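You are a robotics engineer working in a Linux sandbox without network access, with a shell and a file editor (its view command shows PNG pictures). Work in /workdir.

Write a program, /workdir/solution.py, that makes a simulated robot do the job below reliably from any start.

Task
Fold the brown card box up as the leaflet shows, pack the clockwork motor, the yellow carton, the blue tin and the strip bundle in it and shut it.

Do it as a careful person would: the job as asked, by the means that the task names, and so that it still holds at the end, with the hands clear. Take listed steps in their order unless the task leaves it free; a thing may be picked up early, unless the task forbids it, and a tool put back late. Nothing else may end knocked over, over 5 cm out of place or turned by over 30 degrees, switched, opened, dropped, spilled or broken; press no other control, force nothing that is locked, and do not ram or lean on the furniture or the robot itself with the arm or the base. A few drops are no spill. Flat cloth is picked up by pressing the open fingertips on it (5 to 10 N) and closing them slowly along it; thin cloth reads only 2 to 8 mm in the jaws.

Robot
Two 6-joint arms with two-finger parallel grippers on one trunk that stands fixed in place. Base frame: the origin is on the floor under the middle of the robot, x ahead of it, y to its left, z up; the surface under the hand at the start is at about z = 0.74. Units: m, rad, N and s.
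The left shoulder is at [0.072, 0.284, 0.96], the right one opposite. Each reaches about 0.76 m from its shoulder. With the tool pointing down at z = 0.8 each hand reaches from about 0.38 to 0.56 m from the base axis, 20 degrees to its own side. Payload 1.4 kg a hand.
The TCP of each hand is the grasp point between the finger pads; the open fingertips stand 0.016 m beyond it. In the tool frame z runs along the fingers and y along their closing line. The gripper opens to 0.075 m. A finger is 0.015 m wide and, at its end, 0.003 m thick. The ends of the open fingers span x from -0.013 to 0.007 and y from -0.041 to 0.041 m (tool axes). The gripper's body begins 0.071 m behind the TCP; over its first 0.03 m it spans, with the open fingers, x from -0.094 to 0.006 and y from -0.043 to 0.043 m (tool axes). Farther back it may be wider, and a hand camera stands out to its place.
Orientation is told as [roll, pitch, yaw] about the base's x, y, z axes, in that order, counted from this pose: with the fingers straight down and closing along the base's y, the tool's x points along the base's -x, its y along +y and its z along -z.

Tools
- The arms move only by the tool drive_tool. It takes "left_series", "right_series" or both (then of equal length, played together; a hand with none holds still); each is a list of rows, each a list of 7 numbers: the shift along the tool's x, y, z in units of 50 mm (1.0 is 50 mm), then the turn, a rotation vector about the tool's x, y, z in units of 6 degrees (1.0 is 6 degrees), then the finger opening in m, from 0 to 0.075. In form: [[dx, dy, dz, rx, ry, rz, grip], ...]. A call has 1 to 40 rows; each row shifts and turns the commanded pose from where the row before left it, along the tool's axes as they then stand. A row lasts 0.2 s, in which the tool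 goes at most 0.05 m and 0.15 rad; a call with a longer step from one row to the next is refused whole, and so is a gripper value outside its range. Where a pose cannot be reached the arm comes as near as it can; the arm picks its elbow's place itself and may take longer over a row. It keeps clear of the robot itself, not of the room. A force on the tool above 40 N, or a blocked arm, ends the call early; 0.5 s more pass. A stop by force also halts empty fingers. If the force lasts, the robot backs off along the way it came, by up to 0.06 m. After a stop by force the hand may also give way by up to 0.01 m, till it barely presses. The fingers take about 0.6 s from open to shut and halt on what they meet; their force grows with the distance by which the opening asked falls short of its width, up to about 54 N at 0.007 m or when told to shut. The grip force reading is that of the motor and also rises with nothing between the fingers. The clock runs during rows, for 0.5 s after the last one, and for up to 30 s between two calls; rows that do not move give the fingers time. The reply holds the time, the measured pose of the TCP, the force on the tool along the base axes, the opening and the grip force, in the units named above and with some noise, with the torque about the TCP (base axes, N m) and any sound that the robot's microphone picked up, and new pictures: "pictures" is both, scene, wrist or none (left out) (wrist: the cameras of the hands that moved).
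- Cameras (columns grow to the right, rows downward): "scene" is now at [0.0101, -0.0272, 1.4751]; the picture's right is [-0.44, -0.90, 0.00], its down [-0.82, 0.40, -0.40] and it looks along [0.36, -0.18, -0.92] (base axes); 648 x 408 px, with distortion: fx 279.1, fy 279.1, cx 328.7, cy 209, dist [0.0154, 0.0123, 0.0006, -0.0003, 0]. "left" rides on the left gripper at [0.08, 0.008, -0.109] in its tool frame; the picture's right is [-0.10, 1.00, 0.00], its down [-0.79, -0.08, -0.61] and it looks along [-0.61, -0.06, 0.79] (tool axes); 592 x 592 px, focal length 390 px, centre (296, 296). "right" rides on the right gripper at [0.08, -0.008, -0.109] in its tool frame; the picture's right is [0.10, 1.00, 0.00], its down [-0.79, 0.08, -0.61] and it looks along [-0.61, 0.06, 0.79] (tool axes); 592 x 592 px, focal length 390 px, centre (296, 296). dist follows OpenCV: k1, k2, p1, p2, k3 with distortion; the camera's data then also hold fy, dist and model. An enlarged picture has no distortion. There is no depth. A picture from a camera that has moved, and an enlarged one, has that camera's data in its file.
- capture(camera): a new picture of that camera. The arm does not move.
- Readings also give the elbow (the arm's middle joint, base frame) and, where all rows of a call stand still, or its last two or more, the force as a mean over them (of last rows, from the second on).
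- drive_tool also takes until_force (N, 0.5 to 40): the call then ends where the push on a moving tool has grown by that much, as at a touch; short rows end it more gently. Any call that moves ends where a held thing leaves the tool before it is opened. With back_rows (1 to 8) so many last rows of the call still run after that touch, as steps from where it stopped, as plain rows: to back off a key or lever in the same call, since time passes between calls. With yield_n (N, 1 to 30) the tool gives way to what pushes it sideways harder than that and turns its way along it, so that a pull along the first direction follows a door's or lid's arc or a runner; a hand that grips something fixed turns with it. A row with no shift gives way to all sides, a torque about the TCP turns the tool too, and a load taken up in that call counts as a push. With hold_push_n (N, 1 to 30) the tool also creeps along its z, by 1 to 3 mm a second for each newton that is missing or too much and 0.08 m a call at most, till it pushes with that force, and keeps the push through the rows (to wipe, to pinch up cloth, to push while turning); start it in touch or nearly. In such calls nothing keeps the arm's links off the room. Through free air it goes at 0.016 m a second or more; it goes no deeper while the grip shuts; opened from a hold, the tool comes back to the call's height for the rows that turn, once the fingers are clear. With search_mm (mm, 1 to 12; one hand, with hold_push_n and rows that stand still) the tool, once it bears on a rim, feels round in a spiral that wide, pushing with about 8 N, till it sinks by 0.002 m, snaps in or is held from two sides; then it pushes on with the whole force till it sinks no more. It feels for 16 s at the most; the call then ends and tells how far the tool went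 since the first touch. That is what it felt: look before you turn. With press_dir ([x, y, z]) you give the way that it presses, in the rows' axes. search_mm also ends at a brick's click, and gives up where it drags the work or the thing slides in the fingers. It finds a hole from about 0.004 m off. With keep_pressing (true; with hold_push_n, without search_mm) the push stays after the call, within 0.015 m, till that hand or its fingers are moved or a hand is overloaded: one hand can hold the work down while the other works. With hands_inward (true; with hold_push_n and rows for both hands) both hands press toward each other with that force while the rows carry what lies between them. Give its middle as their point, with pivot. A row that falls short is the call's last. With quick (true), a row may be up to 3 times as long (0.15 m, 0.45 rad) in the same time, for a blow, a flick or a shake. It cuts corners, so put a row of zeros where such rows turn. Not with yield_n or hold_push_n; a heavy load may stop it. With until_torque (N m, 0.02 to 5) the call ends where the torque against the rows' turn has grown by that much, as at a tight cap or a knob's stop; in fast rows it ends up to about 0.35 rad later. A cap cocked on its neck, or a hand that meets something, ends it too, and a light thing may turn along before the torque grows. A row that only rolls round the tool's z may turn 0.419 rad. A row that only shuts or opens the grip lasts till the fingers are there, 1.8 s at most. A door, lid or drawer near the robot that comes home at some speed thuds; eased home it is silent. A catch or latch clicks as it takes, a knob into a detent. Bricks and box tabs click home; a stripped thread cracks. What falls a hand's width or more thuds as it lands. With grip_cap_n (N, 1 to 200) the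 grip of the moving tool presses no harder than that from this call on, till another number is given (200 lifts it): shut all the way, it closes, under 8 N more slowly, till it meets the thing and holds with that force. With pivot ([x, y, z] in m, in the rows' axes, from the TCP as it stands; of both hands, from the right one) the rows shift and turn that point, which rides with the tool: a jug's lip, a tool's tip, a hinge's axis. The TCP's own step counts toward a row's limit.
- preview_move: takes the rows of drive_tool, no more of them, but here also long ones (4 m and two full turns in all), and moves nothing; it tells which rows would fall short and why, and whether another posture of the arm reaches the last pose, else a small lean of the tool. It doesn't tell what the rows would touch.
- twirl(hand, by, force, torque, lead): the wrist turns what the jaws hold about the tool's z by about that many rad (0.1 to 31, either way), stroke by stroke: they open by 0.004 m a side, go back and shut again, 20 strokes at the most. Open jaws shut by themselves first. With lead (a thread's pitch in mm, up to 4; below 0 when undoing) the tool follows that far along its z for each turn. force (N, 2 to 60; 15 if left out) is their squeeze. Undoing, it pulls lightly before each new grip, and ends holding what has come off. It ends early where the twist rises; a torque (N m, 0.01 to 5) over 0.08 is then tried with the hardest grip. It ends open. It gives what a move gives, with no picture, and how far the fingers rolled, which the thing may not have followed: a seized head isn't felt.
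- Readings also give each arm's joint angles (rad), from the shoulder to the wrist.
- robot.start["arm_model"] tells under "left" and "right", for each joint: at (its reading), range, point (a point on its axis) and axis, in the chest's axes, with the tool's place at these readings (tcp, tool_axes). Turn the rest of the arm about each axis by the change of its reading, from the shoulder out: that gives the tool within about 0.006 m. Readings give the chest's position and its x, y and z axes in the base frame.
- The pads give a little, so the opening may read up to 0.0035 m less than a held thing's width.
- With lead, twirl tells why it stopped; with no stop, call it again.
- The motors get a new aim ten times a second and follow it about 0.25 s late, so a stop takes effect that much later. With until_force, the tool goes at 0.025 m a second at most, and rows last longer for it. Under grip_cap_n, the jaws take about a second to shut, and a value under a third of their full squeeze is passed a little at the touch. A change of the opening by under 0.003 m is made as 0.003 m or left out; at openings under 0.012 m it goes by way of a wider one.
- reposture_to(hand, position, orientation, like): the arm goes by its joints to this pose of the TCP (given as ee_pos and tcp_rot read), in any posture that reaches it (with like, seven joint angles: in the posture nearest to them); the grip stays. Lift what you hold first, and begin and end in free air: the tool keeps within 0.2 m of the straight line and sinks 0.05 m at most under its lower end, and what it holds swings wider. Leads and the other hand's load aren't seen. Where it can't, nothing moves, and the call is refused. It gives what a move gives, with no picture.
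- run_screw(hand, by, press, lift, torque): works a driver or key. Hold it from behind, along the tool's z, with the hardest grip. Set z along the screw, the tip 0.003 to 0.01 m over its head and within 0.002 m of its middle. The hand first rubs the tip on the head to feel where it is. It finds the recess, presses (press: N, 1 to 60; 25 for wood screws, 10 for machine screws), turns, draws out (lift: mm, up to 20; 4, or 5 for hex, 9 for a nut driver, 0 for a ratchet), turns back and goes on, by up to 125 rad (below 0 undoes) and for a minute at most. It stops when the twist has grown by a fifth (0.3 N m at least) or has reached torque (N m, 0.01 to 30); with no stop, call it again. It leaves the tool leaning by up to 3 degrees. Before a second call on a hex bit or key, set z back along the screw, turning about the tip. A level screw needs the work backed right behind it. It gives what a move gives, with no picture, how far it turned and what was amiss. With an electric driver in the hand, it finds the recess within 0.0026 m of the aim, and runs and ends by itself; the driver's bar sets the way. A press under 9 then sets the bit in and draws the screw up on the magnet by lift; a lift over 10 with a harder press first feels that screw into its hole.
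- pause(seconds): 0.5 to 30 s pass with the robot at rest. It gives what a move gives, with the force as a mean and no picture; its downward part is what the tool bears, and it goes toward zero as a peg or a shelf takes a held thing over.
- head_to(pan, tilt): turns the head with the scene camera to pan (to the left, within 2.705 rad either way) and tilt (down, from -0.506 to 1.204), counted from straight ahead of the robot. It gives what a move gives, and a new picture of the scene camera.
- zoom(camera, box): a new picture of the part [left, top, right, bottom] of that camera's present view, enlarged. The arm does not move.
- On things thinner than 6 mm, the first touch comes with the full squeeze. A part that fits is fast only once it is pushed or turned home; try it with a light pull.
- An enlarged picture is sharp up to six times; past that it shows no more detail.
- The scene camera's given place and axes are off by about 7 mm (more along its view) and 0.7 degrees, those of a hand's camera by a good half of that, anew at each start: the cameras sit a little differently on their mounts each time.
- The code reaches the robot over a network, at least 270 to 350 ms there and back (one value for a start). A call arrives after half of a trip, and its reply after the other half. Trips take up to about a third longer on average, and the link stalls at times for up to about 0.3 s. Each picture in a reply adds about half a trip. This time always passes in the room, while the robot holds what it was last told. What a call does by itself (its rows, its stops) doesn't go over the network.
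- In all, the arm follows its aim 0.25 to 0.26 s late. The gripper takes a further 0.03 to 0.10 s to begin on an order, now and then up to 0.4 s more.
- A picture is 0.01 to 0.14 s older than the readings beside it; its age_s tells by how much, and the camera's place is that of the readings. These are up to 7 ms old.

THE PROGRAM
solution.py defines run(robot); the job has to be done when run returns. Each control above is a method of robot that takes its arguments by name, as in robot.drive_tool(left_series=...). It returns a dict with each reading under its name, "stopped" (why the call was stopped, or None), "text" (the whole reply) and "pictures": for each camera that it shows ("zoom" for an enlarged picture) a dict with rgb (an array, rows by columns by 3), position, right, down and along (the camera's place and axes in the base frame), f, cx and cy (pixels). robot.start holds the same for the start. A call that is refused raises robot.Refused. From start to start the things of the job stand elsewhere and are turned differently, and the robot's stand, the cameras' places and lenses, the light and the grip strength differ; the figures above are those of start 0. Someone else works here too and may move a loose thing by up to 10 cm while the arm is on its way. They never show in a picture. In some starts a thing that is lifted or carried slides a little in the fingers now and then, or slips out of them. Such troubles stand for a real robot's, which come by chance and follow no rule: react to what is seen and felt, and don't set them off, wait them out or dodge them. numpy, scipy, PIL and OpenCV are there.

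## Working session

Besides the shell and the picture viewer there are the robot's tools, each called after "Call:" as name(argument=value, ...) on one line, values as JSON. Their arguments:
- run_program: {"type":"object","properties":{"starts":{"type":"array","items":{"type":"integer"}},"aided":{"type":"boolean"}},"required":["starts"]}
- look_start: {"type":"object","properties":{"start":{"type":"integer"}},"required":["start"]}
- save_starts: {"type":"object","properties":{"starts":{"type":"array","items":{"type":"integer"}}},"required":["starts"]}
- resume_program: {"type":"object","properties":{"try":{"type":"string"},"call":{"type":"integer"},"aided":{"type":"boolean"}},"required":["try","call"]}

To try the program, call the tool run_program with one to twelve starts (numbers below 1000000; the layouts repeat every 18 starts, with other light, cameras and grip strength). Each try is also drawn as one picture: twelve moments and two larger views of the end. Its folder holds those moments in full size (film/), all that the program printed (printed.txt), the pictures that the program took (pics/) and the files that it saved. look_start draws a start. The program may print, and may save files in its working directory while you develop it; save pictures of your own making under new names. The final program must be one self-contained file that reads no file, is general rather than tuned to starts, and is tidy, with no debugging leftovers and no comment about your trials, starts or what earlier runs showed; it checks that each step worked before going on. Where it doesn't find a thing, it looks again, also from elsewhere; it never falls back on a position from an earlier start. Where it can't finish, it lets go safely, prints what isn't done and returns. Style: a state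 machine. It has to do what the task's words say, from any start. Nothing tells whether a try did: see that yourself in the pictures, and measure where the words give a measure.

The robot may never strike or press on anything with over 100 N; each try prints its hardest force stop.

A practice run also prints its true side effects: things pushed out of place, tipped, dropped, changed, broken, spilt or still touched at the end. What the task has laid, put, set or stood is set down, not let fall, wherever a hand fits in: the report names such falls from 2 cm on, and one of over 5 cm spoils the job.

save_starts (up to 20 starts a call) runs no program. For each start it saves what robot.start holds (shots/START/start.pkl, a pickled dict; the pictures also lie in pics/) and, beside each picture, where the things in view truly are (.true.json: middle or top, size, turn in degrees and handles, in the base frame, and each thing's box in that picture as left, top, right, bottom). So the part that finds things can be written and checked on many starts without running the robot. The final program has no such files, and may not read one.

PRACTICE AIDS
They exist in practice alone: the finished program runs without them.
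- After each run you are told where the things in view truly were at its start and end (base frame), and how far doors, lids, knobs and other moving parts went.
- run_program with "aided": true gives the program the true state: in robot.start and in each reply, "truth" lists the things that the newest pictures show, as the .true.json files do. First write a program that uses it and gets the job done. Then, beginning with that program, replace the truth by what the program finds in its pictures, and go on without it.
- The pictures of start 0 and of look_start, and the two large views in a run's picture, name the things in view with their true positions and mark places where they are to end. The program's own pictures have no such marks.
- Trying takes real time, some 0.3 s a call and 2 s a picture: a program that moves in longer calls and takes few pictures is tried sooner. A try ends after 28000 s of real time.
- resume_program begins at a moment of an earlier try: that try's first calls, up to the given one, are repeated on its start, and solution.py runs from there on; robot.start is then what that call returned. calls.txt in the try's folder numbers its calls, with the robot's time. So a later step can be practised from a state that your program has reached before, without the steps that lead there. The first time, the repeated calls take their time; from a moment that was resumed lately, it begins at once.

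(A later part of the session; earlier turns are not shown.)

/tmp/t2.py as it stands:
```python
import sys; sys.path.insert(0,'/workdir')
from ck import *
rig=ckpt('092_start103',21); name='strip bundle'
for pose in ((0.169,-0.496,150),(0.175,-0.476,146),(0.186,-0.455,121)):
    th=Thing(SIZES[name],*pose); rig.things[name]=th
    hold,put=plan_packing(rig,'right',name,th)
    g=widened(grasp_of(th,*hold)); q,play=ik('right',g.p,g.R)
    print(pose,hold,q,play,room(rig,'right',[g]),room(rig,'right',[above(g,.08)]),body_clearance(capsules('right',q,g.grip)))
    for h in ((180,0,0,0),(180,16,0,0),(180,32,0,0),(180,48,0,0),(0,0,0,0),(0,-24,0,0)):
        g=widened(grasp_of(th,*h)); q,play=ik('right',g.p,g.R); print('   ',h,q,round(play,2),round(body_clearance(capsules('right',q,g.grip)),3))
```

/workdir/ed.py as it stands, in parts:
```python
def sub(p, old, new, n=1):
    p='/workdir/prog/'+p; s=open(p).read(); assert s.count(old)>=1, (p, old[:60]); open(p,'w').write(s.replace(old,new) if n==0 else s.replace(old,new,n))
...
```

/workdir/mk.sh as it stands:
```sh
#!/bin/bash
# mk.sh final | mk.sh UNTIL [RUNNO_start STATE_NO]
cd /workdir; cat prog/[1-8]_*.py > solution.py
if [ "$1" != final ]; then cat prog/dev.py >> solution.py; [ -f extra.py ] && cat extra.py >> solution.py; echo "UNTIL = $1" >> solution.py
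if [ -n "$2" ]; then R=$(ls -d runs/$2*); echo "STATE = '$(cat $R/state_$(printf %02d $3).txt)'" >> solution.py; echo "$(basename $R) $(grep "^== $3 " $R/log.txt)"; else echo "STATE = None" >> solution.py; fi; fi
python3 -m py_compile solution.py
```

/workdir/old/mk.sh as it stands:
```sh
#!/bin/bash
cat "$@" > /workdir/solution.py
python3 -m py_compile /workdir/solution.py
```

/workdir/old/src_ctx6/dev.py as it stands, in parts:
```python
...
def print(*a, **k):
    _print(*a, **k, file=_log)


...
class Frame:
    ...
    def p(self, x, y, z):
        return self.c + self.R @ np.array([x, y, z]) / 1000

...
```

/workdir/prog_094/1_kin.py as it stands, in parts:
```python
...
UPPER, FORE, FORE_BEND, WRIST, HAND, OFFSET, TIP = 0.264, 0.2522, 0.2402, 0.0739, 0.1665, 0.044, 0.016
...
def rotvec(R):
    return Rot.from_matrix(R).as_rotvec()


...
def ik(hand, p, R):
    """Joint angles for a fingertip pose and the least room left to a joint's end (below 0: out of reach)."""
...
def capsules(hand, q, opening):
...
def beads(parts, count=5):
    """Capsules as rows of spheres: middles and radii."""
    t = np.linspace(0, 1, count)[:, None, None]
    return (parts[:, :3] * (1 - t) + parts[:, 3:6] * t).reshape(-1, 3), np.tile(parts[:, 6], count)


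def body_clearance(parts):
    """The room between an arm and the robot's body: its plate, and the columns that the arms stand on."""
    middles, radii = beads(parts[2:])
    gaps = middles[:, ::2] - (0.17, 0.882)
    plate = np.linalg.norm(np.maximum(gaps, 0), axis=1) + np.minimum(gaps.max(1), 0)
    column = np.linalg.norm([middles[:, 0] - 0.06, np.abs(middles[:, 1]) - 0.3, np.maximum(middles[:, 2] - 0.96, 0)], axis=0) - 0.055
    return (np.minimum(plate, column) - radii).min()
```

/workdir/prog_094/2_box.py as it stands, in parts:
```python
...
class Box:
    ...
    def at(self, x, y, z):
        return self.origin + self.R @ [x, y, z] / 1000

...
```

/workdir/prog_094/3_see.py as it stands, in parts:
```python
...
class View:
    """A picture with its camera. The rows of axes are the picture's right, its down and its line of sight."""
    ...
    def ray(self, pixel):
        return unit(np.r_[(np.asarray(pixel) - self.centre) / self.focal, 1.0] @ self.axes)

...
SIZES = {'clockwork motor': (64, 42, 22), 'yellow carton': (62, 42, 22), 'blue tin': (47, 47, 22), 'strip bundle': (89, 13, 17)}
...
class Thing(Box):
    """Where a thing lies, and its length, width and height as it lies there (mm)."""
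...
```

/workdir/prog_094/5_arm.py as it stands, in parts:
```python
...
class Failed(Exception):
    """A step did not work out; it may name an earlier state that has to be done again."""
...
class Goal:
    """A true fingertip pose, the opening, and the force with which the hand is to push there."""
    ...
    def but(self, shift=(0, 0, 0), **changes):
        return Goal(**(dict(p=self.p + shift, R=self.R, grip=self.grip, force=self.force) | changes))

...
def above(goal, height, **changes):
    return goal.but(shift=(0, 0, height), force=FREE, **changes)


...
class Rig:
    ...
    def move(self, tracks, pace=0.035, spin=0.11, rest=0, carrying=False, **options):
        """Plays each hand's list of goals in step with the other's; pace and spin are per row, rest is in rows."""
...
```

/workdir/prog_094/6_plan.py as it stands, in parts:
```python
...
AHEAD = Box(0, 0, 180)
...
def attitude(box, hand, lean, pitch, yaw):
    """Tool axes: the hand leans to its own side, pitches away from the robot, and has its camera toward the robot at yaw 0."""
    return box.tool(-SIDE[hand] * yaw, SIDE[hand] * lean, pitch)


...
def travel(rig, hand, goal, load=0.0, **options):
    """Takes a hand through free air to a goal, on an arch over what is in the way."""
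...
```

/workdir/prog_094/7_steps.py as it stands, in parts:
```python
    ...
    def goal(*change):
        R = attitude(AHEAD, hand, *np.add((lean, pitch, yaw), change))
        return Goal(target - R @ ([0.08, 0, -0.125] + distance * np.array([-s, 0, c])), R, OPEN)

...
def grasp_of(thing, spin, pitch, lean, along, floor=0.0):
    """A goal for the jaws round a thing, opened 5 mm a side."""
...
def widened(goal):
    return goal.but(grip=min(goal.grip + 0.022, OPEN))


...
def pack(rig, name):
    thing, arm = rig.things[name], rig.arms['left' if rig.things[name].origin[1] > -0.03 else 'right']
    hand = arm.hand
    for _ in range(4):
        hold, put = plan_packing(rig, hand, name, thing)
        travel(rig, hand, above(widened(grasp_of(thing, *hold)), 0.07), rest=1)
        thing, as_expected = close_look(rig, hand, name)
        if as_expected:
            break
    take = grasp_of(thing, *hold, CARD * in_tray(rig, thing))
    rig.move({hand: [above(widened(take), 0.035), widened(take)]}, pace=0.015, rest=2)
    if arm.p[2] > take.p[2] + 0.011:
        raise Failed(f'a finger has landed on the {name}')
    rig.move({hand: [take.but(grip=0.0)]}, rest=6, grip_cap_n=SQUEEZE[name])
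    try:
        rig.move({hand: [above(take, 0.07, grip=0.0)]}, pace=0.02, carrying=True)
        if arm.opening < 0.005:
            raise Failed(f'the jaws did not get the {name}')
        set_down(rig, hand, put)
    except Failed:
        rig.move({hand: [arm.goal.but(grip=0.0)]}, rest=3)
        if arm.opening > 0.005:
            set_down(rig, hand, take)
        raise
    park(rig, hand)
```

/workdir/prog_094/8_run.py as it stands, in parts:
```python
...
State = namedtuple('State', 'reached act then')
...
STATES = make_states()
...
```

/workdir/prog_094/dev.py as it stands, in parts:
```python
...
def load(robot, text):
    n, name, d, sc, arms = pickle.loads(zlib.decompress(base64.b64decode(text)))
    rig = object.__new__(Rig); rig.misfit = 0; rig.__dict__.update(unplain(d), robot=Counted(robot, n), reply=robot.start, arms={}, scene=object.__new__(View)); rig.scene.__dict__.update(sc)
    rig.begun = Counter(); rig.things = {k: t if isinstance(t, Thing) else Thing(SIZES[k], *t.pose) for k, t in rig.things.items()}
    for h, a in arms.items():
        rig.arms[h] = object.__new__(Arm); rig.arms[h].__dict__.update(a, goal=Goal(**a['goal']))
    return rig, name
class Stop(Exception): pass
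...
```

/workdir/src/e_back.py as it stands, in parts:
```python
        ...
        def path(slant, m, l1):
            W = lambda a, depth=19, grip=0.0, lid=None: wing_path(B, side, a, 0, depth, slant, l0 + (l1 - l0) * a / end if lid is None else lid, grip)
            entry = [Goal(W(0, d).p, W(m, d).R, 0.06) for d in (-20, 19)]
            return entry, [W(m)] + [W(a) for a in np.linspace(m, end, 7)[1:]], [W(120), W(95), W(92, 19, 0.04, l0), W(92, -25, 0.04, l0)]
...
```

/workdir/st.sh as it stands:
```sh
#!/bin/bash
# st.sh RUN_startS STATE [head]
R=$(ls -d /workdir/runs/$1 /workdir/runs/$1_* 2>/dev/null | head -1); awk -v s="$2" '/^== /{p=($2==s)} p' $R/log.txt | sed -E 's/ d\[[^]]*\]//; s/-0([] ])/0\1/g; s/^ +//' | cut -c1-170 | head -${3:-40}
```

Call:
run_program(starts=[121], aided=true)

```text
start 121: the program ran to its end; ended at 1320 s after 557 calls; force stops 0; side effects: none; picture: runs/095_start121/film.png
truly, at the start (base frame, m): brown card box middle [0.294, 0.02, 0.741], turned -167.0 degrees; clockwork motor middle [0.274, -0.438, 0.751], turned -30.0 degrees; brown card box inside top [0.294, 0.019, 0.743], turned -167.0 degrees; yellow carton middle [0.433, 0.264, 0.751], turned -171.0 degrees; blue tin middle [0.311, 0.328, 0.751], turned 4.0 degrees; brown card box front wall middle [0.268, 0.127, 0.741], turned to -0.0 degrees (shut 90.0, open 0.0); brown card box left side middle [0.41, 0.048, 0.741], turned to 0.0 degrees (shut 90.0, open 0.0); brown card box left front ear middle [0.385, 0.152, 0.741], turned to -0.0 degrees (shut 90.0, open 0.0); brown card box wall top middle [0.261, 0.157, 0.741], turned to -0.0 degrees (shut 90.0, open 0.0); brown card box inner wall middle [0.254, 0.186, 0.741], turned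 to -0.0 degrees (shut 90.0, open 0.0); brown card box back wall middle [0.319, -0.086, 0.741], turned to -0.0 degrees (shut 90.0, open 0.0); brown card box right side middle [0.178, -0.007, 0.741], turned to 0.0 degrees (shut 90.0, open 0.0); brown card box lid middle [0.343, -0.187, 0.741], turned to 0.0 degrees (shut 90.0, open 0.0); brown card box left back ear middle [0.434, -0.057, 0.741], turned to 0.0 degrees (shut 90.0, open 0.0); brown card box right lid wing middle [0.239, -0.216, 0.741], turned to 0.0 degrees (shut 90.0, open 0.0); brown card box right back ear middle [0.203, -0.112, 0.741], turned to 0.0 degrees (shut 90.0, open 0.0)
truly, at the end (base frame, m): brown card box middle [0.411, 0.042, 0.741], turned 175.0 degrees; clockwork motor middle [0.372, 0.01, 0.754], turned -4.0 degrees; blue tin middle [0.447, 0.072, 0.754], turned -39.0 degrees; brown card box wall top middle [0.418, 0.121, 0.797], turned to 85.2 degrees (shut 90.0, open 0.0); brown card box front wall middle [0.418, 0.124, 0.769], turned to 89.5 degrees (shut 90.0, open 0.0); brown card box inner wall middle [0.417, 0.117, 0.77], turned to 94.1 degrees (shut 90.0, open 0.0); brown card box lid flap middle [0.417, 0.112, 0.767], turned to 85.2 degrees (shut 90.0, open 0.0); brown card box right side middle [0.32, 0.05, 0.769], turned to 89.7 degrees (shut 90.0, open 0.0); brown card box right lid wing middle [0.325, 0.045, 0.772], turned to 92.0 degrees (shut 90.0, open 0.0); brown card box lid middle [0.411, 0.035, 0.793], turned to 94.6 degrees (shut 90.0, open 0.0)
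truly, parts that move: brown card box front wall turns from 90 (shut) to 0 (open) degrees: -0 at the start, -0.7 to 90.7 on the way, 89.5 at the end; brown card box left side turns from 90 (shut) to 0 (open) degrees: 0 at the start, 0 to 146.9 on the way, 89.7 at the end; brown card box left front ear turns from 90 (shut) to 0 (open) degrees: -0 at the start, -27.9 to 160.1 on the way, 89.6 at the end; brown card box wall top turns from 90 (shut) to 0 (open) degrees: -0 at the start, -0 to 97.4 on the way, 85.2 at the end; brown card box inner wall turns from 90 (shut) to 0 (open) degrees: -0 at the start, -0 to 101.6 on the way, 94.1 at the end; brown card box back wall turns from 90 (shut) to 0 (open) degrees: -0 at the start, -0 to 90.5 on the way, 87.9 at the end; brown card box right side turns from 90 (shut) to 0 (open) degrees: 0 at the start, 0 to 147.7 on the way, 89.7 at the end; brown card box lid turns from 90 (shut) to 0 (open) degrees: 0 at the start, -1.9 to 94.6 on the way, 94.6 at the end
pack the clockwork motor: the jaws did not get the clockwork motor
pack the strip bundle: a move was cut short: stopped in row 6 (right hand): the held thing left the tool; the commanded pose is now the measured one
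The box is folded, packed and shut.
```

```bash
cd /workdir && ./st.sh 095_start121 21 50 | cut -c1-130; cat > extra.py <<'E'
def probe(rig):
    rng = np.random.default_rng(0); arm = rig.arms['right']; out = []
    travel(rig, 'right', Goal((0.27, -0.52, 0.85), attitude(AHEAD, 'right', 0, 0, 100), 0.045))
    while len(out) < 160:
        th = Thing(SIZES['strip bundle'], rng.uniform(0.15, 0.26), rng.uniform(-0.56, -0.4), rng.uniform(0, 360))
        g = above(widened(grasp_of(th, 0, rng.uniform(-40, 40), rng.uniform(-16, 16), 0)), rng.choice([0, 0.07]))
        q, play = ik('right', g.p, g.R)
        if play < 0.05 or not -0.06 < body_clearance(capsules('right', q, g.grip)) < 0.01: continue
        (p0, R0), p1, R1 = arm.command, g.p, g.R
        row = [*map(float, R0.T @ (p1 - TIP * R1[:, 2] - p0 + TIP * R0[:, 2]) / 0.05), *map(float, rotvec(R0.T @ R1) / np.radians(6)), 0.045]
        try: t = rig.robot.preview_move(right_series=[row])['text']
        except rig.robot.Refused as e: t = 'REF ' + str(e)
        out.append((q, g.p, t))
    pickle.dump(out, open('probe.pkl', 'wb')); raise Stop()
STATES['pack the strip bundle'] = State(lambda rig, t: False, probe, None)
E
./mk.sh 99 095_start121 21
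```

```text
== 21 pack the strip bundle call 490 t1156
look 491 [411.  37. 175.] BW0 LID11 m0 | 2 -2 -1 LID9
seen head bundle 184 508 125 s0.27 err 4 3 -8
choose resting_place [0.38, np.float64(-0.4), 45] 19 0.1s
!pack right [ 187. -455.  121.] (180, 40, -16, -22.5) to -4 438 50 spare -406/99 room -2 19 2.1s
~ 494 r[170 526 82]e[-1 1 0]F[0 0 0]o46.0 | 2 -2 -1 
seen hand bundle 188 519 136 s0.89 err -1 -8 2
. 496 r[173 533 21]e[1 -1 9]F[2 0 -3]o45.7 | 2 -2 -1 
. 497 r[172 534 18]e[0 0 6]F[1 0 -2]o13.0 | 2 -2 -1 
. 498 r[169 535 74]e[-3 1 -8]F[-1 0 2]o13.0 | 2 -2 -1 
stop ['right'] stopped in row 6 (right hand): the held thing left the tool;
~ 499 r[143 459 92]e[0 0 0]F[0 0 0] | 2 -2 -1 
# stopped in row 6 (right hand): the held thing left the tool; the commanded pose is now the measured one
. 500 r[143 459 92]e[0 0 0]F[0 0 0] | 2 -2 -1 
!FAIL pack the strip bundle a move was cut short: stopped in row 6 (right hand): the held thing left the tool; the commanded pose 
. 501 l[106 -316 290]e[0 0 0]F[0 0 0]o75.0 r[143 459 92]e[0 0 0]F[0 0 0] | 2 -2 -1 
choose withdraw [0.03, 0.02, 0] 5 0.0s
. 502 r[129 469 134]e[0 -2 -2]F[0 1 1] | 2 -2 -1 
~ 503 r[45 482 291]e[2 0 1]F[0 0 0] | 2 -2 -1 
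s r -2 0 1 -> -2 0 0
look 505 [411.  37. 175.] BW0 LID11 m0 | 2 -2 -1 LID9
seen head bundle 135 513 20 s1.00 err 2 4 0
!pack right [ 236. -464.   15.] (0, 24, 0, 0) to 30 -26 150 spare 8/8 room 13 -1 2.0s
~ 508 r[138 514 78]e[0 0 1]F[0 0 -1]o45.0 | 2 -2 -1 
seen hand bundle 132 520 21 s1.00 err 4 -4 2
. 510 r[134 521 9]e[-1 -1 1]F[1 1 -1]o45.0 | 2 -2 -1 
. 511 r[136 521 7]e[0 -1 0]F[0 0 0]o16.5 | 2 -2 -1 
. 512 r[135 520 73]e[-1 -1 -4]F[0 0 2]o16.5 | 2 -2 -1 
~ 513 r[32 -25 88]e[-1 3 -7]F[0 0 1]o16.5 | 2 -2 -1 
. 514 r[32 -27 20]e[-1 1 -2]F[0 0 1]o16.5 | 2 -2 -1 
. 515 r[32 -25 11]e[-2 3 3]F[0 -1 -2]o16.5 | 2 -2 -1 
. 516 r[35 -28 12]e[1 0 2]F[0 0 -1]o22.5 | 1 -2 0 
. 517 r[31 -29 101]e[-2 -1 1]F[0 0 0]o22.5 | 1 -2 0 
~ 518 r[43 480 288]e[0 -2 -2]F[0 0 1]o22.5 | 1 -2 0 
s r 0 2 -2 -> 0 2 -2
look 520 [412.  37. 175.] BW4 LID8 m0 | 2 -2 1 LID9
seen head bundle 30 -24 150 s0.94 err -2 3 0
095_start121 == 21 pack the strip bundle call 490 t1156
```

Call:
resume_program(try="095_start121", call=490, aided=true)

```text
start 121: the program ran to its end; ended at 1172 s after 10 calls; force stops 0; side effects: none; picture: runs/096_start121/film.png
truly, at the start (base frame, m): brown card box middle [0.294, 0.02, 0.741], turned -167.0 degrees; clockwork motor middle [0.274, -0.438, 0.751], turned -30.0 degrees; brown card box inside top [0.294, 0.019, 0.743], turned -167.0 degrees; yellow carton middle [0.433, 0.264, 0.751], turned -171.0 degrees; blue tin middle [0.311, 0.328, 0.751], turned 4.0 degrees; brown card box front wall middle [0.268, 0.127, 0.741], turned to -0.0 degrees (shut 90.0, open 0.0); brown card box left side middle [0.41, 0.048, 0.741], turned to 0.0 degrees (shut 90.0, open 0.0); brown card box left front ear middle [0.385, 0.152, 0.741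], turned to -0.0 degrees (shut 90.0, open 0.0); brown card box wall top middle [0.261, 0.157, 0.741], turned to -0.0 degrees (shut 90.0, open 0.0); brown card box inner wall middle [0.254, 0.186, 0.741], turned to -0.0 degrees (shut 90.0, open 0.0); brown card box back wall middle [0.319, -0.086, 0.741], turned to -0.0 degrees (shut 90.0, open 0.0); brown card box right side middle [0.178, -0.007, 0.741], turned to 0.0 degrees (shut 90.0, open 0.0); brown card box lid middle [0.343, -0.187, 0.741], turned to 0.0 degrees (shut 90.0, open 0.0); brown card box left back ear middle [0.434, -0.057, 0.741], turned to 0.0 degrees (shut 90.0, open 0.0); brown card box right lid wing middle [0.239, -0.216, 0.741], turned to 0.0 degrees (shut 90.0, open 0.0); brown card box right back ear middle [0.203, -0.112, 0.741], turned to 0.0 degrees (shut 90.0, open 0.0)
truly, at the end (base frame, m): brown card box middle [0.41, 0.037, 0.741], turned 174.0 degrees; clockwork motor middle [0.371, 0.006, 0.754], turned -5.0 degrees; brown card box inside top [0.41, 0.035, 0.743], turned 174.0 degrees; yellow carton middle [0.444, 0.002, 0.754], turned 175.0 degrees; blue tin middle [0.446, 0.065, 0.754], turned -39.0 degrees; strip bundle middle [0.183, -0.458, 0.748], turned 129.0 degrees; brown card box lid flap middle [0.382, -0.247, 0.805], turned to 76.2 degrees (shut 90.0, open 0.0); brown card box wall top middle [0.418, 0.115, 0.797], turned to 85.2 degrees (shut 90.0, open 0.0); brown card box right front ear middle [0.356, 0.121, 0.769], turned to 89.6 degrees (shut 90.0, open 0.0); brown card box front wall middle [0.418, 0.118, 0.769], turned to 89.5 degrees (shut 90.0, open 0.0); brown card box right lid wing middle [0.304, -0.163, 0.785], turned to 92.1 degrees (shut 90.0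, open 0.0); brown card box inner wall middle [0.418, 0.111, 0.77], turned to 94.1 degrees (shut 90.0, open 0.0); brown card box lid middle [0.389, -0.173, 0.764], turned to 9.2 degrees (shut 90.0, open 0.0); brown card box left lid wing middle [0.475, -0.18, 0.785], turned to 92.8 degrees (shut 90.0, open 0.0); brown card box left front ear middle [0.48, 0.108, 0.77], turned to 89.7 degrees (shut 90.0, open 0.0); brown card box right side middle [0.319, 0.046, 0.769], turned to 89.1 degrees (shut 90.0, open 0.0)
truly, parts that move: brown card box front wall turns from 90 (shut) to 0 (open) degrees: -0 at the start, -0.7 to 90.7 on the way, 89.5 at the end; brown card box left side turns from 90 (shut) to 0 (open) degrees: 0 at the start, 0 to 146.9 on the way, 88.8 at the end; brown card box left front ear turns from 90 (shut) to 0 (open) degrees: -0 at the start, -27.9 to 160.1 on the way, 89.7 at the end; brown card box wall top turns from 90 (shut) to 0 (open) degrees: -0 at the start, -0 to 97.4 on the way, 85.2 at the end; brown card box inner wall turns from 90 (shut) to 0 (open) degrees: -0 at the start, -0 to 101.6 on the way, 94.1 at the end; brown card box back wall turns from 90 (shut) to 0 (open) degrees: -0 at the start, -0 to 26.8 on the way, 4.5 at the end; brown card box right side turns from 90 (shut) to 0 (open) degrees: 0 at the start, 0 to 147.7 on the way, 89.1 at the end; brown card box lid turns from 90 (shut) to 0 (open) degrees: 0 at the start, -1.9 to 57 on the way, 9.2 at the end
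pack the strip bundle: a move was refused: row 19 steps farther than a row can; nothing moved
pack the strip bundle: a move was refused: row 19 steps farther than a row can; nothing moved
pack the strip bundle: a move was refused: row 19 steps farther than a row can; nothing moved
pack the strip bundle: a move was refused: row 19 steps farther than a row can; nothing moved
pack the strip bundle: a move was refused: row 19 steps farther than a row can; nothing moved
Not done: pack the strip bundle, tuck in the near back ear, tuck in the far back ear, shut the lid, press the lid home.
```

```bash
cd /workdir && sed -i 's/attitude(AHEAD, .right., 0, 0, 100)/attitude(AHEAD, "right", 0, 0, 0)/' extra.py && sed -i 's/(0.27, -0.52, 0.85)/(0.33, -0.52, 0.87)/' extra.py && ./mk.sh 99 095_start121 21
```

```text
095_start121 == 21 pack the strip bundle call 490 t1156
```

Call:
resume_program(try="095_start121", call=490, aided=true)

```text
start 121: the program ran to its end; ended at 1222 s after 161 calls; force stops 0; side effects: none; picture: runs/097_start121/film.png
truly, at the start (base frame, m): brown card box middle [0.294, 0.02, 0.741], turned -167.0 degrees; clockwork motor middle [0.274, -0.438, 0.751], turned -30.0 degrees; brown card box inside top [0.294, 0.019, 0.743], turned -167.0 degrees; yellow carton middle [0.433, 0.264, 0.751], turned -171.0 degrees; blue tin middle [0.311, 0.328, 0.751], turned 4.0 degrees; brown card box front wall middle [0.268, 0.127, 0.741], turned to -0.0 degrees (shut 90.0, open 0.0); brown card box left side middle [0.41, 0.048, 0.741], turned to 0.0 degrees (shut 90.0, open 0.0); brown card box left front ear middle [0.385, 0.152, 0.741], turned to -0.0 degrees (shut 90.0, open 0.0); brown card box wall top middle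 [0.261, 0.157, 0.741], turned to -0.0 degrees (shut 90.0, open 0.0); brown card box inner wall middle [0.254, 0.186, 0.741], turned to -0.0 degrees (shut 90.0, open 0.0); brown card box back wall middle [0.319, -0.086, 0.741], turned to -0.0 degrees (shut 90.0, open 0.0); brown card box right side middle [0.178, -0.007, 0.741], turned to 0.0 degrees (shut 90.0, open 0.0); brown card box lid middle [0.343, -0.187, 0.741], turned to 0.0 degrees (shut 90.0, open 0.0); brown card box left back ear middle [0.434, -0.057, 0.741], turned to 0.0 degrees (shut 90.0, open 0.0); brown card box right lid wing middle [0.239, -0.216, 0.741], turned to 0.0 degrees (shut 90.0, open 0.0); brown card box right back ear middle [0.203, -0.112, 0.741], turned to 0.0 degrees (shut 90.0, open 0.0)
truly, at the end (base frame, m): brown card box middle [0.41, 0.037, 0.741], turned 174.0 degrees; clockwork motor middle [0.371, 0.006, 0.754], turned -5.0 degrees; brown card box inside top [0.41, 0.035, 0.743], turned 174.0 degrees; yellow carton middle [0.444, 0.002, 0.754], turned 175.0 degrees; blue tin middle [0.446, 0.065, 0.754], turned -39.0 degrees; strip bundle middle [0.183, -0.458, 0.748], turned 129.0 degrees; brown card box lid flap middle [0.382, -0.247, 0.805], turned to 76.2 degrees (shut 90.0, open 0.0); brown card box wall top middle [0.418, 0.115, 0.797], turned to 85.2 degrees (shut 90.0, open 0.0); brown card box right front ear middle [0.356, 0.121, 0.769], turned to 89.6 degrees (shut 90.0, open 0.0); brown card box right lid wing middle [0.304, -0.163, 0.785], turned to 92.1 degrees (shut 90.0, open 0.0); brown card box lid middle [0.389, -0.173, 0.764], turned to 9.2 degrees (shut 90.0, open 0.0); brown card box front wall middle [0.418, 0.118, 0.769], turned to 89.5 degrees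 (shut 90.0, open 0.0); brown card box left lid wing middle [0.475, -0.18, 0.785], turned to 92.8 degrees (shut 90.0, open 0.0); brown card box inner wall middle [0.418, 0.111, 0.77], turned to 94.1 degrees (shut 90.0, open 0.0); brown card box right side middle [0.319, 0.046, 0.769], turned to 89.1 degrees (shut 90.0, open 0.0)
truly, parts that move: brown card box front wall turns from 90 (shut) to 0 (open) degrees: -0 at the start, -0 to 89.5 on the way, 89.5 at the end; brown card box left side turns from 90 (shut) to 0 (open) degrees: 0 at the start, 0 to 0 on the way, 0 at the end; brown card box left front ear turns from 90 (shut) to 0 (open) degrees: -0 at the start, -0 to -0 on the way, -0 at the end; brown card box wall top turns from 90 (shut) to 0 (open) degrees: -0 at the start, -0 to 85.2 on the way, 85.2 at the end; brown card box inner wall turns from 90 (shut) to 0 (open) degrees: -0 at the start, -0 to 94.1 on the way, 94.1 at the end; brown card box back wall turns from 90 (shut) to 0 (open) degrees: -0 at the start, -0 to -0 on the way, -0 at the end; brown card box right side turns from 90 (shut) to 0 (open) degrees: 0 at the start, 0 to 89.1 on the way, 89.1 at the end; brown card box lid turns from 90 (shut) to 0 (open) degrees: 0 at the start, 0 to 9.2 on the way, 9.2 at the end
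```

```bash
cd /workdir && cat > /tmp/t3.py <<'E'
import sys; sys.path.insert(0,'/workdir')
from ck import *
out=pickle.load(open(sorted(glob.glob('/workdir/runs/*/probe.pkl'))[-1],'rb'))
print(Counter(re.sub(r'[-\d.]+','#',t)[:260] for q,p,t in out).most_common(8))
E
python3 /tmp/t3.py
```

```text
[('every row is in reach', 125), ("right hand would fall short: row # (row #: the arm would meet the robot's body; short by # m and # rad; no clear posture reaches the last pose from here; it does with the tool turned by [#, #, #] rad about the base axes)", 17), ("right hand would fall short: row # (row #: the arm would meet the robot's body; short by # m and # rad; no clear posture reaches the last pose from here)", 15), ('right hand would fall short: row # (row #: joint # at its end (# is at the shoulder); short by # m and # rad; another posture of the arm reaches the last pose)', 3)]
```

```bash
cd /workdir && cat >> /tmp/t3.py <<'E'
def bc(parts, W):
    middles, radii = beads(parts[2:])
    gaps = np.abs(middles) - (0.17, W, 0.882)
    plate = np.linalg.norm(np.maximum(gaps, 0), axis=1) + np.minimum(gaps.max(1), 0)
    column = np.linalg.norm([middles[:, 0] - 0.06, np.abs(middles[:, 1]) - 0.3, np.maximum(middles[:, 2] - 0.96, 0)], axis=0) - 0.055
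    return (np.minimum(plate, column) - radii).min()
for W in (0.40,0.41,0.42,0.43,0.44,0.45):
    ok=np.sort([bc(capsules('right',q,.045),W) for q,p,t in out if 'every' in t])*1000
    bad=np.sort([bc(capsules('right',q,.045),W) for q,p,t in out if 'body' in t])*1000
    print(W,'ok min',ok[:6].round(),'bad max',bad[-6:].round())
# corner from the hand pictures
P='/workdir/runs/094_start121/pics/'
A=[];b=[]
for k,(f,px) in enumerate((('535',(261,100)),('549',(411,100)),('562',(432,107)),('572',(453,121)))):
    v=View(pic(P+f+'_right.png'),1); r=v.ray(px); M=np.eye(3)-np.outer(r,r); A.append(M); b.append(M@v.position)
    print(v.position, v.position+r*(0.87-v.position[2])/r[2])
print(np.linalg.lstsq(np.vstack(A),np.concatenate(b),rcond=None)[0])
E
python3 /tmp/t3.py | tail -11
```

```text
0.4 ok min [-20. -20. -18. -15. -10.  -6.] bad max [ 4.  6.  7.  8. 20. 21.]
0.41 ok min [-29. -22. -18. -16. -15. -15.] bad max [-3. -1.  1.  7. 10. 12.]
0.42 ok min [-31. -24. -22. -18. -18. -18.] bad max [-8. -3. -0. -0.  2.  7.]
0.43 ok min [-34. -31. -28. -22. -21. -21.] bad max [-10. -10.  -8.  -7.  -4.  -3.]
0.44 ok min [-35. -34. -31. -30. -22. -22.] bad max [-13. -13. -10. -10.  -8.  -6.]
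0.45 ok min [-36. -35. -34. -30. -22. -22.] bad max [-17. -13. -10. -10.  -8.  -8.]
[ 0.221 -0.474  0.965] [ 0.165 -0.451  0.87 ]
[ 0.214 -0.481  0.966] [ 0.168 -0.452  0.87 ]
[ 0.225 -0.5    0.962] [ 0.169 -0.455  0.87 ]
[ 0.225 -0.496  0.962] [ 0.17  -0.454  0.87 ]
[ 0.161 -0.449  0.858]
```

```bash
cd /workdir && rm extra.py && cat > /tmp/e2.py <<'E'
import sys; sys.path.insert(0,'/workdir')
from ed import *
sub('1_kin.py', "gaps = middles[:, ::2] - (0.17, 0.882)", "gaps = np.abs(middles) - (0.17, 0.445, 0.882)")
E
python3 /tmp/e2.py; python3 /tmp/t2.py; grep -h "pack [lr]" runs/0[789]*/log.txt | grep -o "([^)]*)" | awk -F, '{p=$2+0; l=$3+0; print (p<0?-p:p), (l<0?-l:l)}' | sort -n | uniq -c | tr '\n' ';'
```

```text
(0.169, -0.496, 150) (180, 24, 0, 0) [-0.887  0.714  1.983  0.839  1.716 -0.335] 0.6960542541542489 0.018024790172370405 0.02489893690352063 0.018024790172370405
    (180, 0, 0, 0) [-0.982  0.371  2.4    0.37   1.571 -0.459] 0.65 -0.019
    (180, 16, 0, 0) [-0.913  0.592  2.126  0.683  1.676 -0.375] 0.85 0.006
    (180, 32, 0, 0) [-0.867  0.842  1.836  0.995  1.75  -0.294] 0.54 0.025
    (180, 48, 0, 0) [-0.837  1.113  1.528  1.314  1.802 -0.214] 0.22 0.027
    (0, 0, 0, 0) [-1.174  0.181  2.692  0.268  1.571  2.491] -0.43 -0.036
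    (0, -24, 0, 0) [-0.992  0.435  2.302  0.783  1.755  2.709] -0.65 -0.012
(0.175, -0.476, 146) (180, 24, 8, 0) [-0.931  0.725  1.979  0.878  1.573 -0.308] 0.65729810292225 0.010393451438268583 0.012098413260104463 0.010393451438268583
    (180, 0, 0, 0) [-0.928  0.34   2.451  0.35   1.571 -0.335] 0.6 -0.034
    (180, 16, 0, 0) [-0.875  0.57   2.169  0.671  1.647 -0.271] 0.86 -0.012
    (180, 32, 0, 0) [-0.84   0.825  1.877  0.984  1.701 -0.21 ] 0.55 0.011
    (180, 48, 0, 0) [-0.818  1.096  1.571  1.299  1.737 -0.152] 0.24 0.015
    (0, 0, 0, 0) [-1.084  0.13   2.761  0.251  1.571  2.651] -0.59 -0.047
    (0, -24, 0, 0) [-0.935  0.409  2.35   0.78   1.708  2.827] -0.77 -0.014
(0.186, -0.455, 121) (180, 40, 0, 0) [-0.948  0.952  1.747  1.14   1.519  0.062] 0.39549413309816317 0.00910511407226194 0.014000826136131189 0.014000826136131078
    (180, 0, 0, 0) [-0.912  0.319  2.486  0.337  1.571  0.117] 0.57 -0.034
    (180, 16, 0, 0) [-0.932  0.558  2.195  0.667  1.544  0.094] 0.86 -0.013
    (180, 32, 0, 0) [-0.944  0.817  1.898  0.983  1.525  0.073] 0.55 0.0
    (180, 48, 0, 0) [-0.952  1.089  1.593  1.296  1.513  0.052] 0.24 0.015
    (0, 0, 0, 0) [-0.852  0.086  2.815  0.24   1.571 -2.964] -0.9 -0.037
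    (0, -24, 0, 0) [-0.91   0.392  2.382  0.783  1.522 -3.032] -0.97 -0.01
     94 0 0;      2 0 8;      1 0.089 0.751;      1 0.091 0.751;      1 0.099 0.751;      1 0.127 0.751;      1 0.14 0.751;      2 0.185 0.751;      1 0.186 0.751;      1 0.194 0.751;      2 0.195 0.751;      1 0.203 0.751;      2 0.21 0.751;      5 0.217 0.751;      2 0.219 0.751;      2 0.221 0.751;      1 0.229 0.751;      1 0.231 0.751;      2 0.234 0.751;      1 0.237 0.751;      1 0.238 0.751;      1 0.245 0.751;      3 0.259 0.748;      1 0.264 0.751;      1 0.272 0.751;      1 0.275 0.751;      1 0.287 0.751;      1 0.289 0.751;      2 0.291 0.751;      1 0.297 0.751;      2 0.315 0.751;      1 0.318 0.748;      1 0.322 0.751;      2 0.328 0.751;      1 0.336 0.751;      1 0.34 0.748;      3 0.363 0.751;      1 0.365 0.751;     11 0.368 0.748;      1 0.375 0.751;      1 0.376 0.751;      2 0.383 0.751;      1 0.388 0.751;      4 0.391 0.751;      2 0.395 0.751;      1 0.41 0.751;      1 0.429 0.751;      1 0.432 0.748;      1 0.434 0.748;      1 0.438 0.751;      3 0.441 0.748;      1 0.448 0.751;      1 0.449 0.751;      1 0.458 0.748;      1 0.463 0.751;      2 0.464 0.748;      2 0.465 0.751;      2 0.47 0.748;      1 0.472 0.751;      1 0.474 0.751;      2 0.476 0.748;      1 0.477 0.748;      2 0.477 0.751;      2 0.482 0.748;      2 0.485 0.748;      4 0.488 0.751;      1 0.503 0.748;      1 0.508 0.748;      2 0.512 0.748;      1 0.52 0.751;      1 0.524 0.748;      1 0.525 0.748;      2 0.526 0.748;      1 0.527 0.748;      1 0.527 0.751;      2 0.538 0.751;      2 0.539 0.748;      2 0.539 0.751;      1 0.555 0.748;      3 0.587 0.751;      1 0.612 0.751;     55 8 0;      3 8 16;      3 8 8;     33 16 0;      2 16 16;      2 16 8;     36 24 0;     13 24 16;     14 24 8;     14 32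 0;      3 32 16;     11 32 8;     10 40 0;      2 40 16;      4 40 8;      2 48 0;      3 48 8;
```

```bash
cd /workdir && cat > /tmp/e3.py <<'E'
import sys; sys.path.insert(0,'/workdir')
from ed import *
sub('7_steps.py', """    if arm.p[2] > take.p[2] + 0.011:
        raise Failed(f'a finger has landed on the {name}')""", """    if arm.p[2] > take.p[2] + 0.011 + 0.002 * rig.begun['pack the ' + name]:
        raise Failed(f'the fingers do not get down beside the {name}')""")
E
python3 /tmp/e3.py; ./mk.sh 22 095_start121 21
```

```text
095_start121 == 21 pack the strip bundle call 490 t1156
```

Call:
resume_program(try="095_start121", call=490, aided=true)

```text
start 121: the program ran to its end; ended at 1238 s after 33 calls; force stops 0; side effects: none; picture: runs/098_start121/film.png
truly, at the start (base frame, m): brown card box middle [0.294, 0.02, 0.741], turned -167.0 degrees; clockwork motor middle [0.274, -0.438, 0.751], turned -30.0 degrees; brown card box inside top [0.294, 0.019, 0.743], turned -167.0 degrees; yellow carton middle [0.433, 0.264, 0.751], turned -171.0 degrees; blue tin middle [0.311, 0.328, 0.751], turned 4.0 degrees; brown card box front wall middle [0.268, 0.127, 0.741], turned to -0.0 degrees (shut 90.0, open 0.0); brown card box left side middle [0.41, 0.048, 0.741], turned to 0.0 degrees (shut 90.0, open 0.0); brown card box left front ear middle [0.385, 0.152, 0.741], turned to -0.0 degrees (shut 90.0, open 0.0); brown card box wall top middle [0.261, 0.157, 0.741], turned to -0.0 degrees (shut 90.0, open 0.0); brown card box inner wall middle [0.254, 0.186, 0.741], turned to -0.0 degrees (shut 90.0, open 0.0); brown card box back wall middle [0.319, -0.086, 0.741], turned to -0.0 degrees (shut 90.0, open 0.0);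 brown card box right side middle [0.178, -0.007, 0.741], turned to 0.0 degrees (shut 90.0, open 0.0); brown card box lid middle [0.343, -0.187, 0.741], turned to 0.0 degrees (shut 90.0, open 0.0); brown card box left back ear middle [0.434, -0.057, 0.741], turned to 0.0 degrees (shut 90.0, open 0.0); brown card box right lid wing middle [0.239, -0.216, 0.741], turned to 0.0 degrees (shut 90.0, open 0.0); brown card box right back ear middle [0.203, -0.112, 0.741], turned to 0.0 degrees (shut 90.0, open 0.0)
truly, at the end (base frame, m): brown card box middle [0.41, 0.037, 0.741], turned 174.0 degrees; clockwork motor middle [0.371, 0.006, 0.754], turned -5.0 degrees; brown card box inside top [0.41, 0.035, 0.743], turned 174.0 degrees; yellow carton middle [0.444, 0.002, 0.754], turned 175.0 degrees; blue tin middle [0.446, 0.065, 0.754], turned -39.0 degrees; strip bundle middle [0.385, 0.062, 0.751], turned -35.0 degrees; brown card box lid flap middle [0.382, -0.247, 0.805], turned to 76.2 degrees (shut 90.0, open 0.0); brown card box wall top middle [0.418, 0.115, 0.797], turned to 85.2 degrees (shut 90.0, open 0.0); brown card box right front ear middle [0.356, 0.121, 0.769], turned to 89.6 degrees (shut 90.0, open 0.0); brown card box front wall middle [0.418, 0.118, 0.769], turned to 89.5 degrees (shut 90.0, open 0.0); brown card box right lid wing middle [0.304, -0.163, 0.785], turned to 92.1 degrees (shut 90.0, open 0.0); brown card box inner wall middle [0.418, 0.111, 0.77], turned to 94.1 degrees (shut 90.0, open 0.0); brown card box lid middle [0.389, -0.173, 0.764], turned to 9.2 degrees (shut 90.0, open 0.0); brown card box left lid wing middle [0.475, -0.18, 0.785], turned to 92.8 degrees (shut 90.0, open 0.0); brown card box right side middle [0.319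, 0.046, 0.769], turned to 89.1 degrees (shut 90.0, open 0.0)
truly, parts that move: brown card box front wall turns from 90 (shut) to 0 (open) degrees: -0 at the start, -0 to 89.5 on the way, 89.5 at the end; brown card box left side turns from 90 (shut) to 0 (open) degrees: 0 at the start, 0 to 88.9 on the way, 88.9 at the end; brown card box left front ear turns from 90 (shut) to 0 (open) degrees: -0 at the start, -0 to -0 on the way, -0 at the end; brown card box wall top turns from 90 (shut) to 0 (open) degrees: -0 at the start, -0 to 85.2 on the way, 85.2 at the end; brown card box inner wall turns from 90 (shut) to 0 (open) degrees: -0 at the start, -0 to 94.1 on the way, 94.1 at the end; brown card box back wall turns from 90 (shut) to 0 (open) degrees: -0 at the start, -0 to 4.5 on the way, 4.5 at the end; brown card box right side turns from 90 (shut) to 0 (open) degrees: 0 at the start, 0 to 89.1 on the way, 89.1 at the end; brown card box lid turns from 90 (shut) to 0 (open) degrees: 0 at the start, 0 to 9.2 on the way, 9.2 at the end
```

```bash
cd /workdir && ./st.sh 098_start121 21 60 | cut -c1-140
```

```text
== 21 pack the strip bundle call 490 t0
look 491 [411.  37. 175.] BW0 LID11 m0 | 2 -2 -1 LID9
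seen head bundle 184 508 125 s0.27 err 4 3 -8
choose resting_place [0.38, np.float64(-0.4), 45] 19 0.1s
!pack right [ 187. -455.  121.] (180, 40, 0, 0) to -4 438 50 spare -406/99 room 9 19 2.8s
~ 494 r[185 505 80]e[-1 0 0]F[0 0 0]o46.0 | 2 -2 -1 
seen hand bundle 187 519 134 s0.98 err 0 -7 1
. 496 r[190 516 11]e[1 -1 2]F[0 0 0]o46.0 | 2 -2 -1 
. 497 r[190 516 11]e[0 -1 2]F[0 0 -1]o12.5 | 2 -2 -1 
. 498 r[184 521 65]e[-6 5 -14]F[0 1 4]o12.7 | 2 -2 -1 
~ 499 r[-3 437 89]e[2 2 -5]F[0 0 1]o12.5 | 2 -2 -1 
. 500 r[-3 437 18]e[3 2 -3]F[-1 -1 0]o12.5 | 2 -2 -1 
. 501 r[-7 437 11]e[-1 1 3]F[-1 -1 -3]o12.7 | 2 -2 -1 
. 502 r[-6 436 10]e[-1 0 1]F[0 0 0]o22.5 | 2 -2 -1 
. 503 r[-6 434 99]e[0 -2 0]F[0 1 0]o22.5 | 2 -2 -1 
~ 504 r[43 482 289]e[0 0 -1]F[0 0 1]o22.5 | 2 -2 -1 
s r 0 0 -1 -> 0 0 -1
look 506 [411.  37. 175.] BW0 LID11 m0 | 2 -2 -1 LID9
seen head bundle -3 434 50 s0.99 err 1 3 1
!pack right [ 380. -395.   45.] (0, 8, 0, 0) to 30 -26 150 spare 8/8 room 46 1 3.8s
~ 509 r[-1 436 76]e[0 0 1]F[0 0 -1]o45.5 | 2 -2 -1 
seen hand bundle -6 434 50 s0.96 err 3 2 2
. 511 r[-4 437 6]e[-1 0 2]F[0 0 -1]o45.5 | 2 -2 -1 
. 512 r[-4 437 4]e[0 0 0]F[0 0 0]o12.5 | 2 -2 -1 
. 513 r[-1 437 70]e[2 0 -4]F[0 0 2]o12.5 | 2 -2 -1 
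~ 514 r[33 -25 89]e[0 3 -3]F[0 0 1]o12.5 | 2 -2 -1 
. 515 r[33 -26 17]e[0 2 -2]F[0 0 0]o12.5 | 2 -2 -1 
. 516 r[33 -26 10]e[0 1 5]F[0 -1 -2]o12.5 | 2 -2 -1 
. 517 r[34 -26 5]e[1 2 -2]F[0 0 1]o22.5 | 2 -2 -1 
. 518 r[33 -26 93]e[-1 2 -4]F[0 0 1]o22.5 | 2 -2 -1 
~ 519 r[41 482 290]e[-2 0 0]F[0 0 0]o22.5 | 2 -2 -1 
s r 2 0 0 -> 1 0 -1
look 521 [411.  37. 175.] BW0 LID11 m0 | 2 -2 -1 LID9
seen head bundle 27 -28 149 s0.73 err 2 5 -1
```

```bash
cd /workdir && for f in runs/0[789]*/log.txt; do awk -v F=$f '/!FAIL pack.*left the tool/{on=1; match($0,/row [0-9]+/); r=substr($0,RSTART,RLENGTH); next} on && /seen/ {print F, r, $0; on=0}' $f; done | sed 's#runs/##; s#/log.txt##' | cut -c1-120; echo; grep -h "!FAIL" runs/0{84,92,95}*/log.txt | sed 's/row [0-9]*//' | cut -c1-100 | sort | uniq -c | sort -rn
```

```text
078_start67 row 4     seen head bundle 102 556 168 s0.22 err -0 2 -7
084_start86 row 12     seen head carton -144 -55 51 s0.66 err 14 4 -18
085_start86 row 3     seen head carton -140 -54 51 s0.56 err 17 3 -24
092_start100 row 12     seen head motor -125 252 118 s0.56 err 1 1 1
092_start103 row 6     seen head motor 24 418 163 s0.97 err 2 0 -1
092_start103 row 13     seen head bundle 45 467 34 s1.01 err -0 4 0
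092_start92 row 4     seen head carton -211 -99 89 s0.94 err 0 -1 2
092_start96 row 4     seen head motor -174 625 160 s0.97 err -0 -0 -1
095_start121 row 6     seen head bundle 135 513 20 s1.00 err 2 4 0

      5   !FAIL pack the yellow carton a finger has landed on the yellow carton
      4   !FAIL press the lid home the lid does not go right down
      4   !FAIL fold the inner wall a move was cut short: stopped in  (right hand): the force on the tool pa
      3   !FAIL raise the back wall the jaws did not get the card
      3   !FAIL pack the clockwork motor a move was cut short: stopped in  (right hand): the held thing left
      2   !FAIL pack the yellow carton a move was cut short: stopped in  (left hand): the held thing left th
      2   !FAIL pack the strip bundle the thing has met something on its way down
      2   !FAIL pack the strip bundle a move was cut short: stopped in  (right hand): the held thing left th
      2   !FAIL pack the clockwork motor the jaws did not get the clockwork motor
      1   !FAIL pack the yellow carton the jaws did not get the yellow carton
      1   !FAIL pack the strip bundle the jaws did not get the strip bundle
      1   !FAIL pack the clockwork motor a finger has landed on the clockwork motor
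      1   !FAIL pack the blue tin the jaws did not get the blue tin
      1   !FAIL fold the near front ear a move was cut short: stopped in  (left hand): the force on the tool
```

```bash
cd /workdir && cat > extra.py <<'E'
DROPS = {'clockwork motor': ((0, 215, 100), 0), 'yellow carton': ((0, -220, 55), 75), 'blue tin': ((-10, -20, 85), 0), 'strip bundle': ((10, 115, 85), 0)}
_sd = set_down; CUR = []
_pk = close_look
def close_look(rig, hand, name): CUR[:] = [name]; return _pk(rig, hand, name)
def set_down(rig, hand, goal):
    if CUR[0] not in DROPS: return _sd(rig, hand, goal)
    p, lean = DROPS.pop(CUR[0]); R = attitude(rig.box, hand, lean, 10, 0) if lean else goal.R
    travel(rig, hand, Goal(rig.box.at(*p), R), load=0.035)
    rig.move({hand: [rig.arms[hand].goal.but(grip=0.075)]}, rest=4, grip_cap_n=200)
    rig.move({hand: [rig.arms[hand].goal.but(shift=0.02 * Z - 0.06 * R[:, 2])]})
    raise Failed('test drop')
E
./mk.sh 99 095_start121 18
```

```text
095_start121 == 18 pack the clockwork motor call 423 t1016
```

Call:
resume_program(try="095_start121", call=423, aided=true)

```text
start 121: the program ran to its end; ended at 1513 s after 205 calls; force stops 0; side effects: spares tin was dropped, not set down; blue tin was let fall 6 cm into its place; picture: runs/099_start121/film.png
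truly, at the start (base frame, m): brown card box middle [0.294, 0.02, 0.741], turned -167.0 degrees; clockwork motor middle [0.274, -0.438, 0.751], turned -30.0 degrees; brown card box inside top [0.294, 0.019, 0.743], turned -167.0 degrees; yellow carton middle [0.433, 0.264, 0.751], turned -171.0 degrees; blue tin middle [0.311, 0.328, 0.751], turned 4.0 degrees; brown card box front wall middle [0.268, 0.127, 0.741], turned to -0.0 degrees (shut 90.0, open 0.0); brown card box left side middle [0.41, 0.048, 0.741], turned to 0.0 degrees (shut 90.0, open 0.0); brown card box left front ear middle [0.385, 0.152, 0.741], turned to -0.0 degrees (shut 90.0, open 0.0); brown card box wall top middle [0.261, 0.157, 0.741], turned to -0.0 degrees (shut 90.0, open 0.0); brown card box inner wall middle [0.254, 0.186, 0.741], turned to -0.0 degrees (shut 90.0, open 0.0); brown card box back wall middle [0.319, -0.086, 0.741], turned to -0.0 degrees (shut 90.0, open 0.0); brown card box right side middle [0.178, -0.007, 0.741], turned to 0.0 degrees (shut 90.0, open 0.0); brown card box lid middle [0.343, -0.187, 0.741], turned to 0.0 degrees (shut 90.0, open 0.0); brown card box left back ear middle [0.434, -0.057, 0.741], turned to 0.0 degrees (shut 90.0, open 0.0); brown card box right lid wing middle [0.239, -0.216, 0.741], turned to 0.0 degrees (shut 90.0, open 0.0); brown card box right back ear middle [0.203, -0.112, 0.741], turned to 0.0 degrees (shut 90.0, open 0.0)
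truly, at the end (base frame, m): brown card box middle [0.408, 0.041, 0.741], turned 175.0 degrees; clockwork motor middle [0.37, 0.007, 0.754], turned -7.0 degrees; brown card box inside top [0.408, 0.039, 0.743], turned 175.0 degrees; yellow carton middle [0.442, 0.008, 0.754], turned 176.0 degrees; blue tin middle [0.445, 0.07, 0.754], turned -159.0 degrees; brown card box wall top middle [0.415, 0.119, 0.797], turned to 85.2 degrees (shut 90.0, open 0.0); brown card box front wall middle [0.415, 0.123, 0.769], turned to 89.5 degrees (shut 90.0, open 0.0); brown card box inner wall middle [0.414, 0.116, 0.77], turned to 94.1 degrees (shut 90.0, open 0.0); brown card box lid flap middle [0.414, 0.111, 0.767], turned to 85.2 degrees (shut 90.0, open 0.0); brown card box left front ear middle [0.477, 0.114, 0.769], turned to 89.6 degrees (shut 90.0, open 0.0); brown card box right side middle [0.317, 0.049, 0.769], turned to 89.7 degrees (shut 90.0, open 0.0); brown card box right lid wing middle [0.322, 0.044, 0.772], turned to 92.1 degrees (shut 90.0, open 0.0); brown card box lid middle [0.408, 0.034, 0.793], turned to 94.6 degrees (shut 90.0, open 0.0)
truly, parts that move: brown card box front wall turns from 90 (shut) to 0 (open) degrees: -0 at the start, -0.7 to 90.7 on the way, 89.5 at the end; brown card box left side turns from 90 (shut) to 0 (open) degrees: 0 at the start, 0 to 146.9 on the way, 89.7 at the end; brown card box left front ear turns from 90 (shut) to 0 (open) degrees: -0 at the start, -27.9 to 160.1 on the way, 89.6 at the end; brown card box wall top turns from 90 (shut) to 0 (open) degrees: -0 at the start, -0 to 97.4 on the way, 85.2 at the end; brown card box inner wall turns from 90 (shut) to 0 (open) degrees: -0 at the start, -0 to 101.6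 on the way, 94.1 at the end; brown card box back wall turns from 90 (shut) to 0 (open) degrees: -0 at the start, -0 to 90.5 on the way, 87.7 at the end; brown card box right side turns from 90 (shut) to 0 (open) degrees: 0 at the start, 0 to 147.7 on the way, 89.7 at the end; brown card box lid turns from 90 (shut) to 0 (open) degrees: 0 at the start, -1.9 to 94.6 on the way, 94.6 at the end
pack the clockwork motor: the jaws did not get the clockwork motor
pack the clockwork motor: test drop
pack the yellow carton: a move was refused: row 21 steps farther than a row can; nothing moved
pack the blue tin: a move was refused: row 4 steps farther than a row can; nothing moved
pack the strip bundle: a move was refused: row 18 steps farther than a row can; nothing moved
The box is folded, packed and shut.
```

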